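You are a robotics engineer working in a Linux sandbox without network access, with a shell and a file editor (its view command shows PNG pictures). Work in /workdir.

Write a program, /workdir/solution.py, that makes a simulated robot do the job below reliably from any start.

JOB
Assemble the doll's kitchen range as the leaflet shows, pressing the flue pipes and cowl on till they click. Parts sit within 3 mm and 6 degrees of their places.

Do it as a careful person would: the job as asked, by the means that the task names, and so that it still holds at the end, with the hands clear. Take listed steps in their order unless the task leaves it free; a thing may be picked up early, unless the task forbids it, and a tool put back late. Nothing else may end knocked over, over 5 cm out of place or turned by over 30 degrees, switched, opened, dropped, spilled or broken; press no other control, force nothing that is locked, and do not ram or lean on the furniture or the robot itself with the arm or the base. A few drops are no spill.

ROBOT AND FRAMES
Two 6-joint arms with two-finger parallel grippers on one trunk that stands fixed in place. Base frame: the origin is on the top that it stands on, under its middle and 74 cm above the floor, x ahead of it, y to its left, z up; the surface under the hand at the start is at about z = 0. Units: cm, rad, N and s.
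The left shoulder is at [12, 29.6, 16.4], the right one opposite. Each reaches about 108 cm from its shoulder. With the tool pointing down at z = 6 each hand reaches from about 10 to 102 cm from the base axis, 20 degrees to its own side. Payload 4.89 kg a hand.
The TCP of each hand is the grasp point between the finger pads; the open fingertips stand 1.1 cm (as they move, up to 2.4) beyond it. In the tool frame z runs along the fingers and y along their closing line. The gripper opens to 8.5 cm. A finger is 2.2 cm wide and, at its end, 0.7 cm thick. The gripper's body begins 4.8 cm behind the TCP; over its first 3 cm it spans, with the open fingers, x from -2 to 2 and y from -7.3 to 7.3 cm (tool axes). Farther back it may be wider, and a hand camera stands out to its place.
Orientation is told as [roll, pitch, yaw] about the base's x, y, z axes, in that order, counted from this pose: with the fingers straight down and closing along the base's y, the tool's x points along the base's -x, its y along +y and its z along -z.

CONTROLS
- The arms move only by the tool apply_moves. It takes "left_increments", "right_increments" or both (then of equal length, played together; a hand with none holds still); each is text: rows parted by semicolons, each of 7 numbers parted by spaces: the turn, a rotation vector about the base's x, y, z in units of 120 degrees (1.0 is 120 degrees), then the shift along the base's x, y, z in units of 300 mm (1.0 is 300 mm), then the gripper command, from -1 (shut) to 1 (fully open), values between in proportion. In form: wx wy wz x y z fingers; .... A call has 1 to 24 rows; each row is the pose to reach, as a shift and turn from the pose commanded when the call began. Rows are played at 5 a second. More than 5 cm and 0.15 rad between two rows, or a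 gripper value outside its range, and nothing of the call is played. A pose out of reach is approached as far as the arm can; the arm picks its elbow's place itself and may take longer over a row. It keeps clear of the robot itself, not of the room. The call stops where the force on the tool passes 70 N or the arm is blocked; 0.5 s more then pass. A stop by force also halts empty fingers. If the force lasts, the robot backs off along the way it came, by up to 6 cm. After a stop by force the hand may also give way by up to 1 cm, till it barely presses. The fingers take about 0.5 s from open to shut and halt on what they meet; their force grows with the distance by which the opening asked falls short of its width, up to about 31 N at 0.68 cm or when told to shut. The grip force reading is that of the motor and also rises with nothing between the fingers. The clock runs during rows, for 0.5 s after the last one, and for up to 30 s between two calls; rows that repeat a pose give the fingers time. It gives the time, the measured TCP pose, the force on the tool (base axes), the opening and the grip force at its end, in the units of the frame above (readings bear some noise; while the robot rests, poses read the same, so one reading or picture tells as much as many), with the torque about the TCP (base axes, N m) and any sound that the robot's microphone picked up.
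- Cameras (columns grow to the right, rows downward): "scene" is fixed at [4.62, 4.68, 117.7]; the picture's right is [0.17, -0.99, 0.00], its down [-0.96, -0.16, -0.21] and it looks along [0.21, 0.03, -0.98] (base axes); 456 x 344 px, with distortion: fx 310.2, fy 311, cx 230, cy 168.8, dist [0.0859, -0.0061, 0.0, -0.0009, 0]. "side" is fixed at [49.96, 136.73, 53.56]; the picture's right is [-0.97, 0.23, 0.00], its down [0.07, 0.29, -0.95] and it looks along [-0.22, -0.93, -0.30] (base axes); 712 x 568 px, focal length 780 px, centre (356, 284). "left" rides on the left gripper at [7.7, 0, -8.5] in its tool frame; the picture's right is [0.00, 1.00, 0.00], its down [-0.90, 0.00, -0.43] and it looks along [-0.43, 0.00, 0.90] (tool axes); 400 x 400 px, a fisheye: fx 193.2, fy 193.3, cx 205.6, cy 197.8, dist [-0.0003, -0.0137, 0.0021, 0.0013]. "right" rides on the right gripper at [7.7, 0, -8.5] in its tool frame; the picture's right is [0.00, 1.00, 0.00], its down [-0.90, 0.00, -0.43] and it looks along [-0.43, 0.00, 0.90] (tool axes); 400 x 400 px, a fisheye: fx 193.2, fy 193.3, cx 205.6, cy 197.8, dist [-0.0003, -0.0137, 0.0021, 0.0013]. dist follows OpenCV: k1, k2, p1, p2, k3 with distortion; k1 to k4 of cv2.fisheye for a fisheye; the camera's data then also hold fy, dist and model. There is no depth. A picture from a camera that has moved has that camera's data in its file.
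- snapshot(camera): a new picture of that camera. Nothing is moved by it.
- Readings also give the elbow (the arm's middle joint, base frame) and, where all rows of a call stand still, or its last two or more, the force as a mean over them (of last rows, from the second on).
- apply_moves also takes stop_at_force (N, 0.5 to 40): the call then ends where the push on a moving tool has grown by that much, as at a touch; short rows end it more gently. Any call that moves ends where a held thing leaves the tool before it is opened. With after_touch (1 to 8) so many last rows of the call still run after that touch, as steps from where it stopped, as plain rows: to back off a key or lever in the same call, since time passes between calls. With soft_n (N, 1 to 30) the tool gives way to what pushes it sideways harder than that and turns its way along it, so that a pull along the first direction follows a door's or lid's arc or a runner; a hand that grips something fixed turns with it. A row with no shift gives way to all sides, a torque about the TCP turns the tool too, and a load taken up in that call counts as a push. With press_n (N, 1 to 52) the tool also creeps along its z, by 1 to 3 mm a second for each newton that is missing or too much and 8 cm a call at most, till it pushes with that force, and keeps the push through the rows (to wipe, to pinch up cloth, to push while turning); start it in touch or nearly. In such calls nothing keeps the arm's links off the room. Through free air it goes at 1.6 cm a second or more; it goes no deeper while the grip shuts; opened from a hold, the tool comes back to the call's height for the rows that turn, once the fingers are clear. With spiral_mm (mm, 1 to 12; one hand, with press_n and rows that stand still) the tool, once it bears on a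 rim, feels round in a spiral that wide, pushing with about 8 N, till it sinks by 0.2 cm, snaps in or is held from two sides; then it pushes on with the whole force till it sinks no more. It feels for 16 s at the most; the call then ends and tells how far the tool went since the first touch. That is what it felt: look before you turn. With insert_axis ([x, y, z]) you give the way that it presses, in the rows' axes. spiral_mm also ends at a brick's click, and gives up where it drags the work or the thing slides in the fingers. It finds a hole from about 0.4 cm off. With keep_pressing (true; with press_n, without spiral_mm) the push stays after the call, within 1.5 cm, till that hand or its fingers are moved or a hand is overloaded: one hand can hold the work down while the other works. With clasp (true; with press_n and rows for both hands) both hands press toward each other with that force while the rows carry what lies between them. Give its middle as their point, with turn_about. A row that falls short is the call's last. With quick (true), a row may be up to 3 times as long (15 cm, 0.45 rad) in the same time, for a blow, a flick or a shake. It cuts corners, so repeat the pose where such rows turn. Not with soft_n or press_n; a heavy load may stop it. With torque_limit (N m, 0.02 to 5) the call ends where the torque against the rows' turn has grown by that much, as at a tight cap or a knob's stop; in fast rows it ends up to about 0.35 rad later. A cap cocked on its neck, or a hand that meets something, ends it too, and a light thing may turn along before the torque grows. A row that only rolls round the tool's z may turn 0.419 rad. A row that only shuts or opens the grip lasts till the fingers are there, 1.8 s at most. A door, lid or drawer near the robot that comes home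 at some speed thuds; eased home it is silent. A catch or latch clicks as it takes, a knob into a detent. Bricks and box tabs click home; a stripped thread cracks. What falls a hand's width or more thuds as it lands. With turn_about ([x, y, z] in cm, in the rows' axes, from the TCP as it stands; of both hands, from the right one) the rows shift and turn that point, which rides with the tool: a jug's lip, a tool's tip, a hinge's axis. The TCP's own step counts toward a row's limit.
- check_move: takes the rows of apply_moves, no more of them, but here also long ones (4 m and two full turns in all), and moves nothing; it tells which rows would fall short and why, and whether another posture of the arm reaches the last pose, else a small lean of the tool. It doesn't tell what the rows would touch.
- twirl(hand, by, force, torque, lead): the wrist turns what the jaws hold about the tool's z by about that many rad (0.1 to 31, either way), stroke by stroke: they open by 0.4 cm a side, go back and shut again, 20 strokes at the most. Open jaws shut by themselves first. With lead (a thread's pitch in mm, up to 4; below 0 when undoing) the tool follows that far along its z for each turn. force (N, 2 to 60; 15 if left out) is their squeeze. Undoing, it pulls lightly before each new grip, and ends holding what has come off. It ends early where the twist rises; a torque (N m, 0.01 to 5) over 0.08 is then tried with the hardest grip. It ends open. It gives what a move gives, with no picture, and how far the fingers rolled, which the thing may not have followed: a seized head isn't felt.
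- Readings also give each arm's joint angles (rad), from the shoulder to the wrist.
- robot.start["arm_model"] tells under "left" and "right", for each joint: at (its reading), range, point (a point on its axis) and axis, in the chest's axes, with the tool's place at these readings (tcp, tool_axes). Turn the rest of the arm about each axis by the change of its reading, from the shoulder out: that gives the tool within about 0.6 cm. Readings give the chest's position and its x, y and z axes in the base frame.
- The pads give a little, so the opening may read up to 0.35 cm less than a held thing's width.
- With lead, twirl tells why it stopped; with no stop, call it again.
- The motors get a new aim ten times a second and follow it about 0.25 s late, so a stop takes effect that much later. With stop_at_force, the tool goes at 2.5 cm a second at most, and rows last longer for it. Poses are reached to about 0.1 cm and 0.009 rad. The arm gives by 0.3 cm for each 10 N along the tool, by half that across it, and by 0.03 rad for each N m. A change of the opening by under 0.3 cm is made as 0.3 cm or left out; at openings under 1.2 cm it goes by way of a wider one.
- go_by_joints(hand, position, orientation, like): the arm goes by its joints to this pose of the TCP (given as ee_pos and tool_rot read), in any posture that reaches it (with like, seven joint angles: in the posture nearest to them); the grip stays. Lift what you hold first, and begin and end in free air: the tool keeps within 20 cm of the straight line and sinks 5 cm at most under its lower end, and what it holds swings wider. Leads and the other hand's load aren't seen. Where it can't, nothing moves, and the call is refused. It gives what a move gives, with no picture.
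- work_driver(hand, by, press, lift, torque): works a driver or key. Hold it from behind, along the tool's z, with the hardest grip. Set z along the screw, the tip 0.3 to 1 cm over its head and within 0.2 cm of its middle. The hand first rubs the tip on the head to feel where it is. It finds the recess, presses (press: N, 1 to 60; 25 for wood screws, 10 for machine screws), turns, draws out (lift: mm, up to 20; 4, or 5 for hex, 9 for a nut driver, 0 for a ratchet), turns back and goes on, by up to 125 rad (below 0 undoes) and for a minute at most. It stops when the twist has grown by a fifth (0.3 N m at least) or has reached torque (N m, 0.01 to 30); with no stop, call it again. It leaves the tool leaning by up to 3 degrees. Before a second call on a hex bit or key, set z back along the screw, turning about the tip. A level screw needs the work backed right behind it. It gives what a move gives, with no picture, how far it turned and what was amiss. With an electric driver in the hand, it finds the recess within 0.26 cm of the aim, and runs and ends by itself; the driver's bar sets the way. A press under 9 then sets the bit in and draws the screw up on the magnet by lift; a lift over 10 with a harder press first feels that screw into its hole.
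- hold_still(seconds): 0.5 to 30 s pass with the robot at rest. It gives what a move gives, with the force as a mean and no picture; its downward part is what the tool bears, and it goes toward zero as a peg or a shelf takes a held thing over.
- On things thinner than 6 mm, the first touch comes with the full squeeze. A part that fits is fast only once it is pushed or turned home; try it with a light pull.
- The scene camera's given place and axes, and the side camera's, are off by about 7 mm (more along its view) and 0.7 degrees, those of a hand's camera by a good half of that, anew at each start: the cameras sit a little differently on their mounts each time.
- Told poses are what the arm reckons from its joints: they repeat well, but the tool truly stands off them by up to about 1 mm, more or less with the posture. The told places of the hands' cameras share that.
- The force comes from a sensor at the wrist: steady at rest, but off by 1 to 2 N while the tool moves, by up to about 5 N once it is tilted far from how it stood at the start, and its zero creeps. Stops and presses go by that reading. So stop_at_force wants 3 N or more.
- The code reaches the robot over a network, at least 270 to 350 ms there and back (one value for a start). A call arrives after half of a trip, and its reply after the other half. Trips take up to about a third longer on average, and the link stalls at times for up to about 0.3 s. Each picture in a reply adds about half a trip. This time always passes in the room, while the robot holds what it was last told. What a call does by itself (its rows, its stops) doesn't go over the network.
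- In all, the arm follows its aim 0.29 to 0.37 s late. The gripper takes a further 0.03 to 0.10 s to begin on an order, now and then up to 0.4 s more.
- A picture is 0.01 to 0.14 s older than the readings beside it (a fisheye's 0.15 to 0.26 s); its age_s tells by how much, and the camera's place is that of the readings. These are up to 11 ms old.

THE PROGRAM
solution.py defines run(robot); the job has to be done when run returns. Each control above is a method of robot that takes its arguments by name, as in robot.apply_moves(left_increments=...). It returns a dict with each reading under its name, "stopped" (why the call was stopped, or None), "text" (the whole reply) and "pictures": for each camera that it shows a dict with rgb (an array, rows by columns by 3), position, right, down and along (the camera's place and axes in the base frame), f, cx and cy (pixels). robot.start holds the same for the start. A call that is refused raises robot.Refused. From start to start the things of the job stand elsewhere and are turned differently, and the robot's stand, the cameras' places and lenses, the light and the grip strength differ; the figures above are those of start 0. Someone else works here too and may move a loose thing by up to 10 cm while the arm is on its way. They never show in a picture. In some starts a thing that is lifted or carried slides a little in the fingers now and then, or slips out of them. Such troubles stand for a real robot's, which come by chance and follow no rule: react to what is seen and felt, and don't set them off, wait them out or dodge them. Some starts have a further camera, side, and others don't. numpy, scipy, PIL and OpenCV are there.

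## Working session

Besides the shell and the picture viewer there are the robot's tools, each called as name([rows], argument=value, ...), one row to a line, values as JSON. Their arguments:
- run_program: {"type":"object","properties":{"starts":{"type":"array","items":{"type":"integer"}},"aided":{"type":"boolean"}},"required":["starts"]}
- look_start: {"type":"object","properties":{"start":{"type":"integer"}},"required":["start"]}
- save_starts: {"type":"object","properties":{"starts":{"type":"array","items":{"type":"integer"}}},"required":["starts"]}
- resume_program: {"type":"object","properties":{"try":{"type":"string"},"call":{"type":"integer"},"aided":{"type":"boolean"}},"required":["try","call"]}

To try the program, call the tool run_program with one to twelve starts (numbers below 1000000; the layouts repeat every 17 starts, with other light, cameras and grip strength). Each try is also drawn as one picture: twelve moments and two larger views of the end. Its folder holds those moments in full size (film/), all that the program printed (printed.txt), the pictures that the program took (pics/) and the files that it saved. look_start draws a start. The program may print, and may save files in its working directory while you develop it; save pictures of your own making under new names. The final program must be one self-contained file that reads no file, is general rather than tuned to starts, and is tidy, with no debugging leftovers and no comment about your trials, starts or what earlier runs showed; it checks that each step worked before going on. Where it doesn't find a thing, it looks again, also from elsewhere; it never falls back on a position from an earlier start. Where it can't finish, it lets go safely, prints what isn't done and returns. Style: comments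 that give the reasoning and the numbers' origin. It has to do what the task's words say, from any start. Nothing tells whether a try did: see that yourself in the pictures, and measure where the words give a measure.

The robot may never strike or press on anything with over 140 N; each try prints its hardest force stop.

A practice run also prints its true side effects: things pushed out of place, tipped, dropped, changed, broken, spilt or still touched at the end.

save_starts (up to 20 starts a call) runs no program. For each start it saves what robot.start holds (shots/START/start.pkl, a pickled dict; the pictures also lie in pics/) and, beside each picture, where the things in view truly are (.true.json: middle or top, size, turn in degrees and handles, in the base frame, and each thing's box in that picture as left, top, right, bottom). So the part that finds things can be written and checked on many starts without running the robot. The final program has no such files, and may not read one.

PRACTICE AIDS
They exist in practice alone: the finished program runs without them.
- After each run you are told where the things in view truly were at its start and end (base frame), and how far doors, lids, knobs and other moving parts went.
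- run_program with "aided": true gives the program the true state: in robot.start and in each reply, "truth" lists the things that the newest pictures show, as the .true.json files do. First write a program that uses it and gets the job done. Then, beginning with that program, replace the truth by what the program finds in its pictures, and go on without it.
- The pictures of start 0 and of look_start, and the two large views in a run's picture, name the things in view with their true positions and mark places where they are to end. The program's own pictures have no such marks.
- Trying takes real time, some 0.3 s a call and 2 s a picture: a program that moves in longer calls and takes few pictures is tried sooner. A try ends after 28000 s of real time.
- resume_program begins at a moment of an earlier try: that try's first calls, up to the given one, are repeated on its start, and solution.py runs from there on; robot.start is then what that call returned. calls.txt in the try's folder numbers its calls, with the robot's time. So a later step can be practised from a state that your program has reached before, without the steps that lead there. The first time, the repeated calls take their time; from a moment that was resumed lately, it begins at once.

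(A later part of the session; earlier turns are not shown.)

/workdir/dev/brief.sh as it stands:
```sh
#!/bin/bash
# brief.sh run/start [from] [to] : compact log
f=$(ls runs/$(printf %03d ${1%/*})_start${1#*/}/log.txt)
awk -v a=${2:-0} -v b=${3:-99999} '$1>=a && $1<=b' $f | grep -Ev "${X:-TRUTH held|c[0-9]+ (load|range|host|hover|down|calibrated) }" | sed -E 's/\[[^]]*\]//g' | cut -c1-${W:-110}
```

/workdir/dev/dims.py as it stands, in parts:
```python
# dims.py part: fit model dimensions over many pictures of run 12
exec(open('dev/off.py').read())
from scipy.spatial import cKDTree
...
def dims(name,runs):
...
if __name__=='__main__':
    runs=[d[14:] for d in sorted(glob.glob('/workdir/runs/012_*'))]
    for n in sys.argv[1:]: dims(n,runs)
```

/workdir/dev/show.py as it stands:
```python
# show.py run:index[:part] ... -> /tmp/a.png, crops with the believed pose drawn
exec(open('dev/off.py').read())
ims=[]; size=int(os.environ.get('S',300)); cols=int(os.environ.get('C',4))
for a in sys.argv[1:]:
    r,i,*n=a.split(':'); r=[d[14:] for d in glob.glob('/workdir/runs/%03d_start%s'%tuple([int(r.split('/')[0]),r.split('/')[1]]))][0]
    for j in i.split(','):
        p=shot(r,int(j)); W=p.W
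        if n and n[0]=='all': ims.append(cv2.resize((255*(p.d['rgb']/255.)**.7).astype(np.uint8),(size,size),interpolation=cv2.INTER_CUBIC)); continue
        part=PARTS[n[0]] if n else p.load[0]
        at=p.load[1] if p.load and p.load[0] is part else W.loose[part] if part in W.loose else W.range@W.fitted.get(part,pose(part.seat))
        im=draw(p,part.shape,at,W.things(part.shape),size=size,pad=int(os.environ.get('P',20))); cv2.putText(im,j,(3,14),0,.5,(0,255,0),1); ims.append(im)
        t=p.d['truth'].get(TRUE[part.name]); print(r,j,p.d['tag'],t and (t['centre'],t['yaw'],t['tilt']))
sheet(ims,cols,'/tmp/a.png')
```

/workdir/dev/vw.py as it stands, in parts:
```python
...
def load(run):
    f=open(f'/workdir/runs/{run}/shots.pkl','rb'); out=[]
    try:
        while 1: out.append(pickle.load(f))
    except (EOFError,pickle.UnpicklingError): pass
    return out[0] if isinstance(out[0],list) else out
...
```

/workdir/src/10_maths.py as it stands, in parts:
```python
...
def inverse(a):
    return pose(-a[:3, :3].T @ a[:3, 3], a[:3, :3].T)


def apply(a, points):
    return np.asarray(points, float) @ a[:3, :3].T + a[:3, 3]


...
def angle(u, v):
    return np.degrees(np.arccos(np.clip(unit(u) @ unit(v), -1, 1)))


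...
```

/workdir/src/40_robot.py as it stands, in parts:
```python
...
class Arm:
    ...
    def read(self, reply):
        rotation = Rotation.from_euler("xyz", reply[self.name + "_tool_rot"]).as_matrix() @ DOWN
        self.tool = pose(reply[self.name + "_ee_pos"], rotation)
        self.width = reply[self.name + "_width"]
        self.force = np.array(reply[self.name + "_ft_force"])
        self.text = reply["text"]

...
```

```bash
cd /workdir; for p in "long pipe" "brass pipe" cowl pot; do echo "== $p"; N=2 ./py dev/part.py 12 "$p" 51 54 58 60 62 64 66 67| tr -d '\n' | sed -E 's/([0-9]{2}:)/\n\1/g; s/ c[0-9]+ / /g; s/ +/ /g; s/yaw [-0-9.]+ //g; s/the //g' | cut -c1-260; echo; done
```

```text
== long pipe

51: 1240 p125 right True (0 0 3.4) 1.3 44.9 45.0 w1.52 0.95 0.82 0.97 0.95 0.94 0.95 0.94 0.94 0.94 0.95 0.91 0.94 0.89 !p140 long pipe did not go i down 1433 p144 right True (0 0 3.4) 1.3 44.1 45.0 w1.52 0.94 0.17 snap !p148 held thing left to
54: 1213 p124 right True (0 0 3.4) 1.3 44.6 45.0 w1.51 0.92 0.14 snap !p128 held thing left to
58: 1608 p204 right True (0 0 3.4) 1.3 45.1 45.0 w1.48 0.96 0.18 thud !p208 held thing left to
60: 1565 p202 right True (0 0 3.4) 1.3 43.0 45.0 w1.52 0.92 0.17 snap push True -0.10 SEAT (-0.19 -0.02 0.00) tilt 0 chk 0.73 
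62: 1085 p116 right True (0 0 3.4) 1.3 60.3 30.0 w1.53 0.94 0.17 snap push False -0.13 SEAT (-0.27 0.15 0.03) tilt 0 chk 0.82 
64: 1386 p134 left True (0 0 3.4) 1.3 45.1 45.0 w1.49 0.93 0.16 snap !p138 held thing left to
66: 1479 p184 right True (0 0 1.6) 0.5 56.8 45.0 w1.52 0.04 thud push False -0.32 SEAT (4.49 0.90 -10.69) tilt 105 chk 0.17 
67: 977 p89 right False (0 0 3.4) 0.3 0.4 0.1 w1.51 down 1024 p93 right True (0 0 2.5) 1.5 44.7 45.0 w1.51 0.82 0.09 snap !p97 held thing left to

== brass pipe

51: 1515 p149 right True (0 0 1.8) 1.3 45.0 45.0 !p150 brass pipe is no longe 1528 p151 right True (0 0 1.8) 1.3 44.9 45.0 w1.60 0.93 0.81 1.02 1.09 1.11 1.12 0.46 snap push True -0.00 SEAT (-0.28 -0.05 0.11) tilt 0 chk 0.81 
54: 1298 p131 right True (0 0 1.8) 1.3 44.7 45.0 w1.57 1.01 0.26 snap push True -0.03 SEAT (-0.33 -0.08 0.05) tilt 0 chk 0.78 
58: 1685 p209 right True (0 0 1.8) 1.3 45.1 45.0 w1.56 SLID(p212) -0.05 thud push False -0.29 SEAT (6.95 -1.82 -15.21) tilt 88 chk 0.12 
60: 1689 p209 right True (0 0 1.8) 1.3 44.7 45.0 w1.63 1.01 0.94 1.01 0.99 0.96 0.96 0.99 1.00 1.01 0.82 1.01 0.95 1.02 !p224 brass pipe did not go down 1869 p226 right True (0 0 1.8) 1.3 60.0 30.0 w1.60 0.84 0.88 0.97 0.98 0.98 1.00 1.03 0.97 0.99 0.24 snap p
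62: 1197 p123 right False (0 0 1.8) 0.3 0.1 0.2 w1.63 down 1246 p127 right True (0 0 1.8) 1.3 45.1 45.0 w1.56 1.03 1.07 1.08 1.09 1.09 1.04 1.09 1.09 1.06 1.10 1.09 1.05 1.07 !p142 brass pipe did not go down ...1 more
64: 1458 p139 left True (0 0 1.8) 1.3 45.2 45.0 !p140 brass pipe is no longe 1481 p143 left True (0 0 1.8) 1.3 44.9 45.0 w1.55 1.09 0.36 snap push True -0.01 SEAT (-0.27 -0.03 0.07) tilt 0 chk 0.85 
66: 1575 p190 right True (0 0 1.8) 1.3 45.1 45.0 w1.56 -0.07 thud push False -0.30 SEAT (8.40 6.58 -15.29) tilt 88 chk 0.14 
67: 1100 p99 left True (0 0 1.8) 1.3 44.3 45.0 w1.56 0.73 SLID(p103) 1.00 1.18 SLID(p105) 1.15 SLID(p106) 0.16 push False -0.28 SEAT (-2.29 3.92 -7.61) tilt 180 chk 0.24 

== cowl

51: 1687 p163 right True (0 0 1.2) 0.0 0.6 0.0 w2.25 0.96 0.73 0.98 0.99 0.99 0.99 0.98 1.01 0.98 0.86 1.03 1.01 1.00 !p178 cowl did not go in down 1862 p180 right True (0 0 1.2) 0.0 0.5 0.0 w2.25 0.95 0.80 1.00 0.99 1.00 0.23 snap push True 0.05 SEAT (-0.27 0
54: 1408 p138 right True (0 0 1.2) 0.0 0.1 0.0 w2.24 0.98 0.25 snap push True 0.07 SEAT (-0.33 0.03 0.13) tilt 0 chk 0.87 
58: 1797 p217 right True (0 0 1.2) 0.0 0.5 0.0 w2.28 -0.07 thud push False -0.31 SEAT (17.91 -1.78 -17.07) tilt 144 chk 0.14 
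60: 2050 p241 right True (0 0 1.2) 0.0 0.9 0.0 w2.24 0.96 0.24 snap push True 0.14 SEAT (-0.44 0.04 0.19) tilt 0 chk 0.76 
62: 1604 p159 right True (0 0 1.2) 0.0 0.7 0.0 w2.24 0.98 0.23 snap push True -0.00 SEAT (-0.41 0.09 0.10) tilt 0 chk 0.94 
64: 1589 p150 left True (0 0 1.2) 0.0 0.1 0.0 w2.28 1.00 0.87 1.01 1.01 1.01 1.00 1.02 1.00 1.01 0.25 snap push True 0.07 SEAT (-0.34 -0.09 0.13) tilt 0 chk 0.88 
66: 1676 p196 right True (0 0 1.2) 0.0 0.4 0.0 w2.26 -0.07 thud push False -0.32 SEAT (20.70 -7.07 -16.88) tilt 74 chk 0.18 
67: 1250 p109 left True (0 0 1.2) 0.0 0.2 0.0 w2.28 -0.09 thud push False -0.35 SEAT (7.35 3.42 -16.88) tilt 75 chk 0.21 

== pot

51: 2008 p192 right True (0 0 1.9) 0.0 17.2 15.0 w3.08 !p194 no free way was found for down 2053 p197 right True (0 0 1.9) 0.0 16.7 15.0 w3.08 !p199 no free way was found for down ...6 more
54: 1516 p146 right True (0 0 1.9) 1.3 49.5 60.0 w3.08 SLID(p149) 1.27 SLID(p150) 0.72 0.71 0.70 0.69 0.69 0.68 0.69 0.70 0.71 0.70 0.71 0.70 !p161 pot did not go in
58: 1895 p224 right True (0 0 1.9) 0.6 0.7 0.0 w3.08 !p226 no free way was found for down 1940 p229 right True (0 0 1.9) 0.6 0.5 0.0 w3.08 !p231 no free way was found for down ...5 more
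60: 2148 p249 right True (0 0 1.9) 0.0 15.2 15.0 w3.07 SLID(p251) !p251 no free way was found for down 2194 p254 right True (0 0 1.9) 0.0 15.6 15.0 w3.07 SLID(p256) !p256 no free way was found for down ...6 more
62: 1703 p167 right True (0 0 1.9) 0.0 15.2 15.0 w3.09 !p169 no free way was found for down 1747 p172 right True (0 0 1.9) 0.0 15.1 15.0 w3.09 !p174 no free way was found for down ...6 more
64: 1771 p166 right True (0 0 1.9) 0.0 15.6 15.0 w3.07 !p168 no free way was found for down 1835 p172 right True (0 0 1.9) 0.0 11.7 15.0 w3.14 !p174 no free way was found for down ...2 more
66: 1772 p203 right True (0 0 1.9) 0.0 15.5 15.0 w3.08 !p205 no free way was found for down 1817 p208 right True (0 0 1.9) 0.0 15.4 15.0 w3.08 !p210 no free way was found for down ...1 more
67: 1344 p116 right True (0 0 1.9) 0.0 14.4 30.0 w3.08 !p118 no free way was found for down 1408 p122 right True (0 0 1.9) 0.6 7.9 15.0 w3.12 !p124 no free way was found for down ...6 more
```

```bash
cd /workdir
cat > /tmp/s.py <<'E'
exec(open('dev/off.py').read())
for r in sorted(glob.glob('runs/012_*')):
    D=load(r[5:]); seq=[]
    for i,d in enumerate(D):
        if not d['load']: continue
        if 'take' in d['tag']: seq.append([])
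        seq[-1].append(i)
    for s in seq:
        d0=D[s[0]]; part=PARTS[d0['load'][0]]; c0=apply(d0['load'][1],part.shape.centre); last=np.zeros(3); out=[]
        for i in s[:3]:
            d=D[i]; t=d['truth'][TRUE[part.name]]; e=apply(inverse(d['tool']),t['centre'])-c0
            dt=t['tilt']-angle((d['tool']@d0['load'][1])[:3,2],Z)
            if (np.linalg.norm(e-last)>.27 or abs(dt)>5.5) and np.linalg.norm(e)<2.5 and not out: out.append('p%d(%d) tool%s down%s dtilt %.0f'%(i,s.index(i),np.round(e-last,2),np.round(-d['tool'][2,:3],1),dt))
            last=e
        if out: print(r[-2:],part.name,*out)
E
./py /tmp/s.py; grep -h -B1 -A1 "left the tool" runs/012_start6[14]/log.txt | grep -v trouble | cut -c1-90
```

```text
51 ash pan p48(0) tool[-0.01  0.02 -0.13] down[-0.  -0.2  1. ] dtilt -8
52 hob p111(1) tool[-0.   -0.    0.33] down[-0. -0.  1.] dtilt -0
54 fire door p104(0) tool[ 0.26  0.07 -0.23] down[0.4 0.  0.9] dtilt -1
54 pot p150(2) tool[0.23 0.01 0.13] down[-0.5  0.   0.8] dtilt -9
58 ash pan p58(0) tool[ 0.4  -0.03  0.13] down[-0.3  0.   1. ] dtilt -1
58 pot p231(0) tool[ 0.25  0.05 -0.08] down[-0. -0.  1.] dtilt -2
58 pot p241(0) tool[ 0.28  0.03 -0.12] down[-0.  0.  1.] dtilt -1
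58 cover p268(0) tool[-0.31 -0.03 -0.23] down[-0.5 -0.   0.9] dtilt -0
59 coal p41(0) tool[ 0.14 -0.1   0.18] down[-0.1  0.2  1. ] dtilt -7
62 fire door p60(0) tool[ 0.08 -0.06 -0.27] down[0.7 0.  0.7] dtilt -1
62 lid p285(1) tool[-0.44  0.05 -0.3 ] down[0. 0. 1.] dtilt 48
64 pot p168(0) tool[ 0.27 -0.01 -0.03] down[-0.3 -0.   1. ] dtilt 1
64 pot p174(0) tool[ 0.27  0.01 -0.01] down[-0.2  0.1  1. ] dtilt -3
64 pot p180(0) tool[0.27 0.   0.02] down[-0.2 -0.   1. ] dtilt -3
66 fire door p78(1) tool[ 0.14 -0.06  0.29] down[ 0.7 -0.   0.7] dtilt -0
66 long pipe p186(0) tool[-0.34 -0.04  0.28] down[-0.8 -0.1  0.5] dtilt -12
67 ash pan p57(0) tool[-0.18  0.04  0.27] down[0.  0.1 1. ] dtilt -5
67 pot p118(0) tool[ 0.03  0.03 -0.12] down[-0.2  0.1  1. ] dtilt 6
67 cover p167(2) tool[-0.22 -0.03 -0.18] down[ 0.7 -0.   0.7] dtilt 2
 673 p68 c307 shut 0.32 0.30 (-2.20 -0.50 0.80)
 675 p68 c308 STOP stopped in row 6 (right hand): the held thing left the tool; the comman
 682 p69 c313 inspect oven door 0.26 (0.07 3.59)
--
1138 p106 c512 STOP stopped in row 13 (left hand): the held thing left the tool; the comma
1138 p106 c512 Traceback (most recent call last):
--
    raise Trouble(stopped or f"the {self.name} arm fell short")
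<run_path>.Trouble: stopped in row 13 (left hand): the held thing left the tool; the comma

--
 589 p60 c260 SOUND (heard: thud)
 589 p60 c260 STOP stopped in row 12 (right hand): the held thing left the tool; the comma
 598 p61 c265 inspect coal 0.04 (0.07 0.31)
--
 804 p82 c358 load 0.83 [0.00 0.00 0.03|0.0 -0.5 0.0] 0.82 [0.01 0.00 0.02|0.0 -0.6 -0.0] 
 806 p82 c359 STOP stopped in row 5 (right hand): the held thing left the tool; the comman
 815 p83 c364 inspect ash pan 0.32 (3.33 34.60)
--
1281 p123 c584 shut 5.81 5.80 (-1.00 0.60 2.10)
1283 p123 c585 STOP stopped in row 6 (left hand): the held thing left the tool; the comman
1290 p124 c590 inspect hob 0.71 (0.03 63.57)
--
1315 p126 c601 shut 5.81 5.80 (0.00 0.60 0.40)
1317 p126 c602 STOP stopped in row 6 (left hand): the held thing left the tool; the comman
1325 p127 c607 inspect hob 0.63 (0.04 63.63)
--
1445 p138 c671 press -0.99 (-1.70 -1.80 23.00)  1.49
1455 p138 c677 STOP stopped in row 3 (left hand): the held thing left the tool; the comman
1458 p139 c679 inspect brass pipe 0.66 (0.01 0.74)
```

```bash
cd /workdir; S=300 C=4 P=6 ./py dev/show.py "12/64:167,168,173,174:pot" "12/58:267,268:cover" "12/52:37,38:coal" "12/52:36,40,41:coal" "12/62:39:coal" >/dev/null
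```

```text
(no output)
```

View /tmp/a.png

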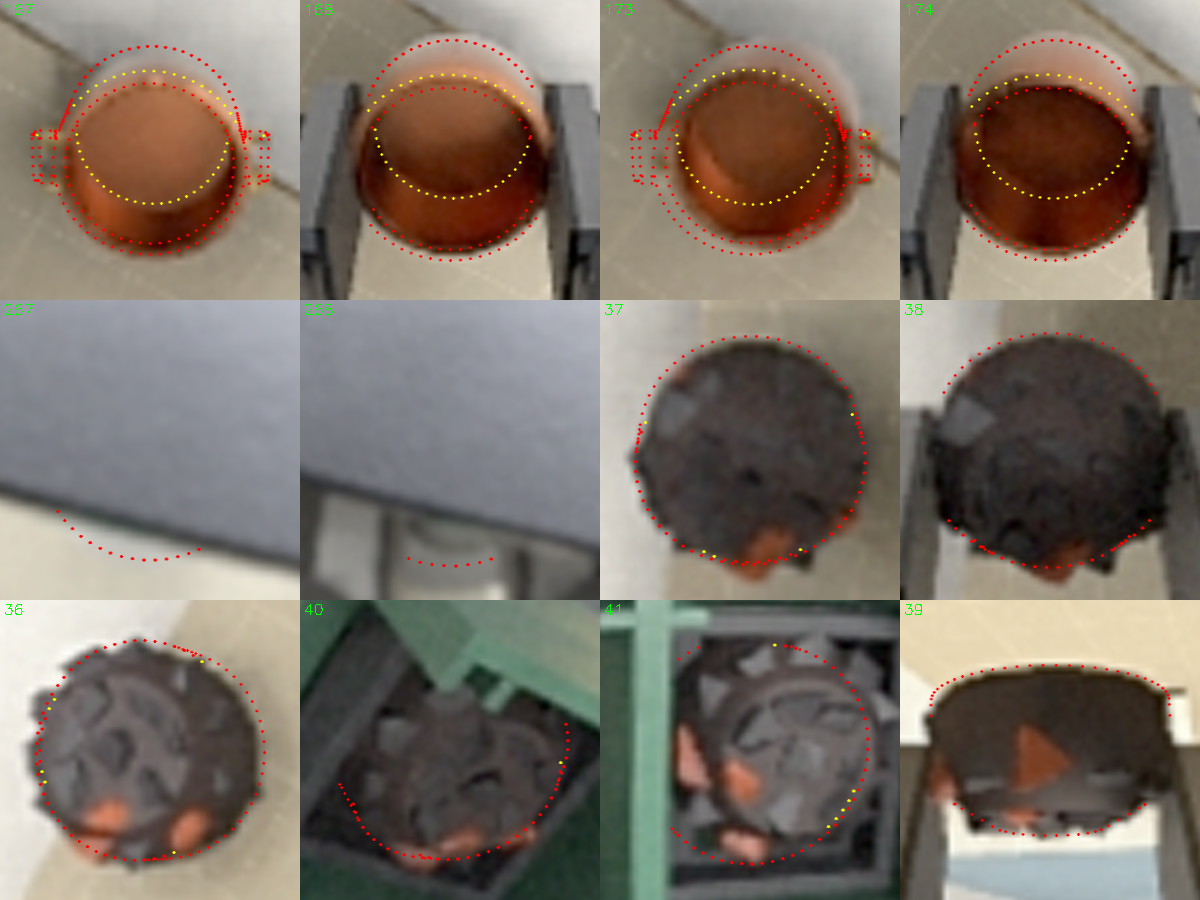

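```bash
cd /workdir; wc -l src/*.py dev/*.py
```

```text
    92 src/10_maths.py
   172 src/20_shapes.py
   186 src/30_models.py
   226 src/40_robot.py
   145 src/50_space.py
    92 src/55_world.py
   164 src/60_sight.py
   266 src/65_find.py
   163 src/70_plan.py
   387 src/80_job.py
    38 dev/base0.py
    66 dev/dims.py
    36 dev/e4.py
    59 dev/kin0.py
    26 dev/lay.py
    50 dev/log.py
   133 dev/meas.py
    20 dev/mock.py
   136 dev/mv0.py
    36 dev/off.py
     1 dev/p0.py
    31 dev/p1.py
    27 dev/part.py
    28 dev/prb.py
    57 dev/prt.py
    16 dev/rng.py
    13 dev/show.py
    31 dev/t_bias.py
    23 dev/t_close.py
    37 dev/t_diag.py
    14 dev/t_find.py
    20 dev/t_plan.py
    15 dev/t_rests.py
    26 dev/vw.py
  2832 total
```

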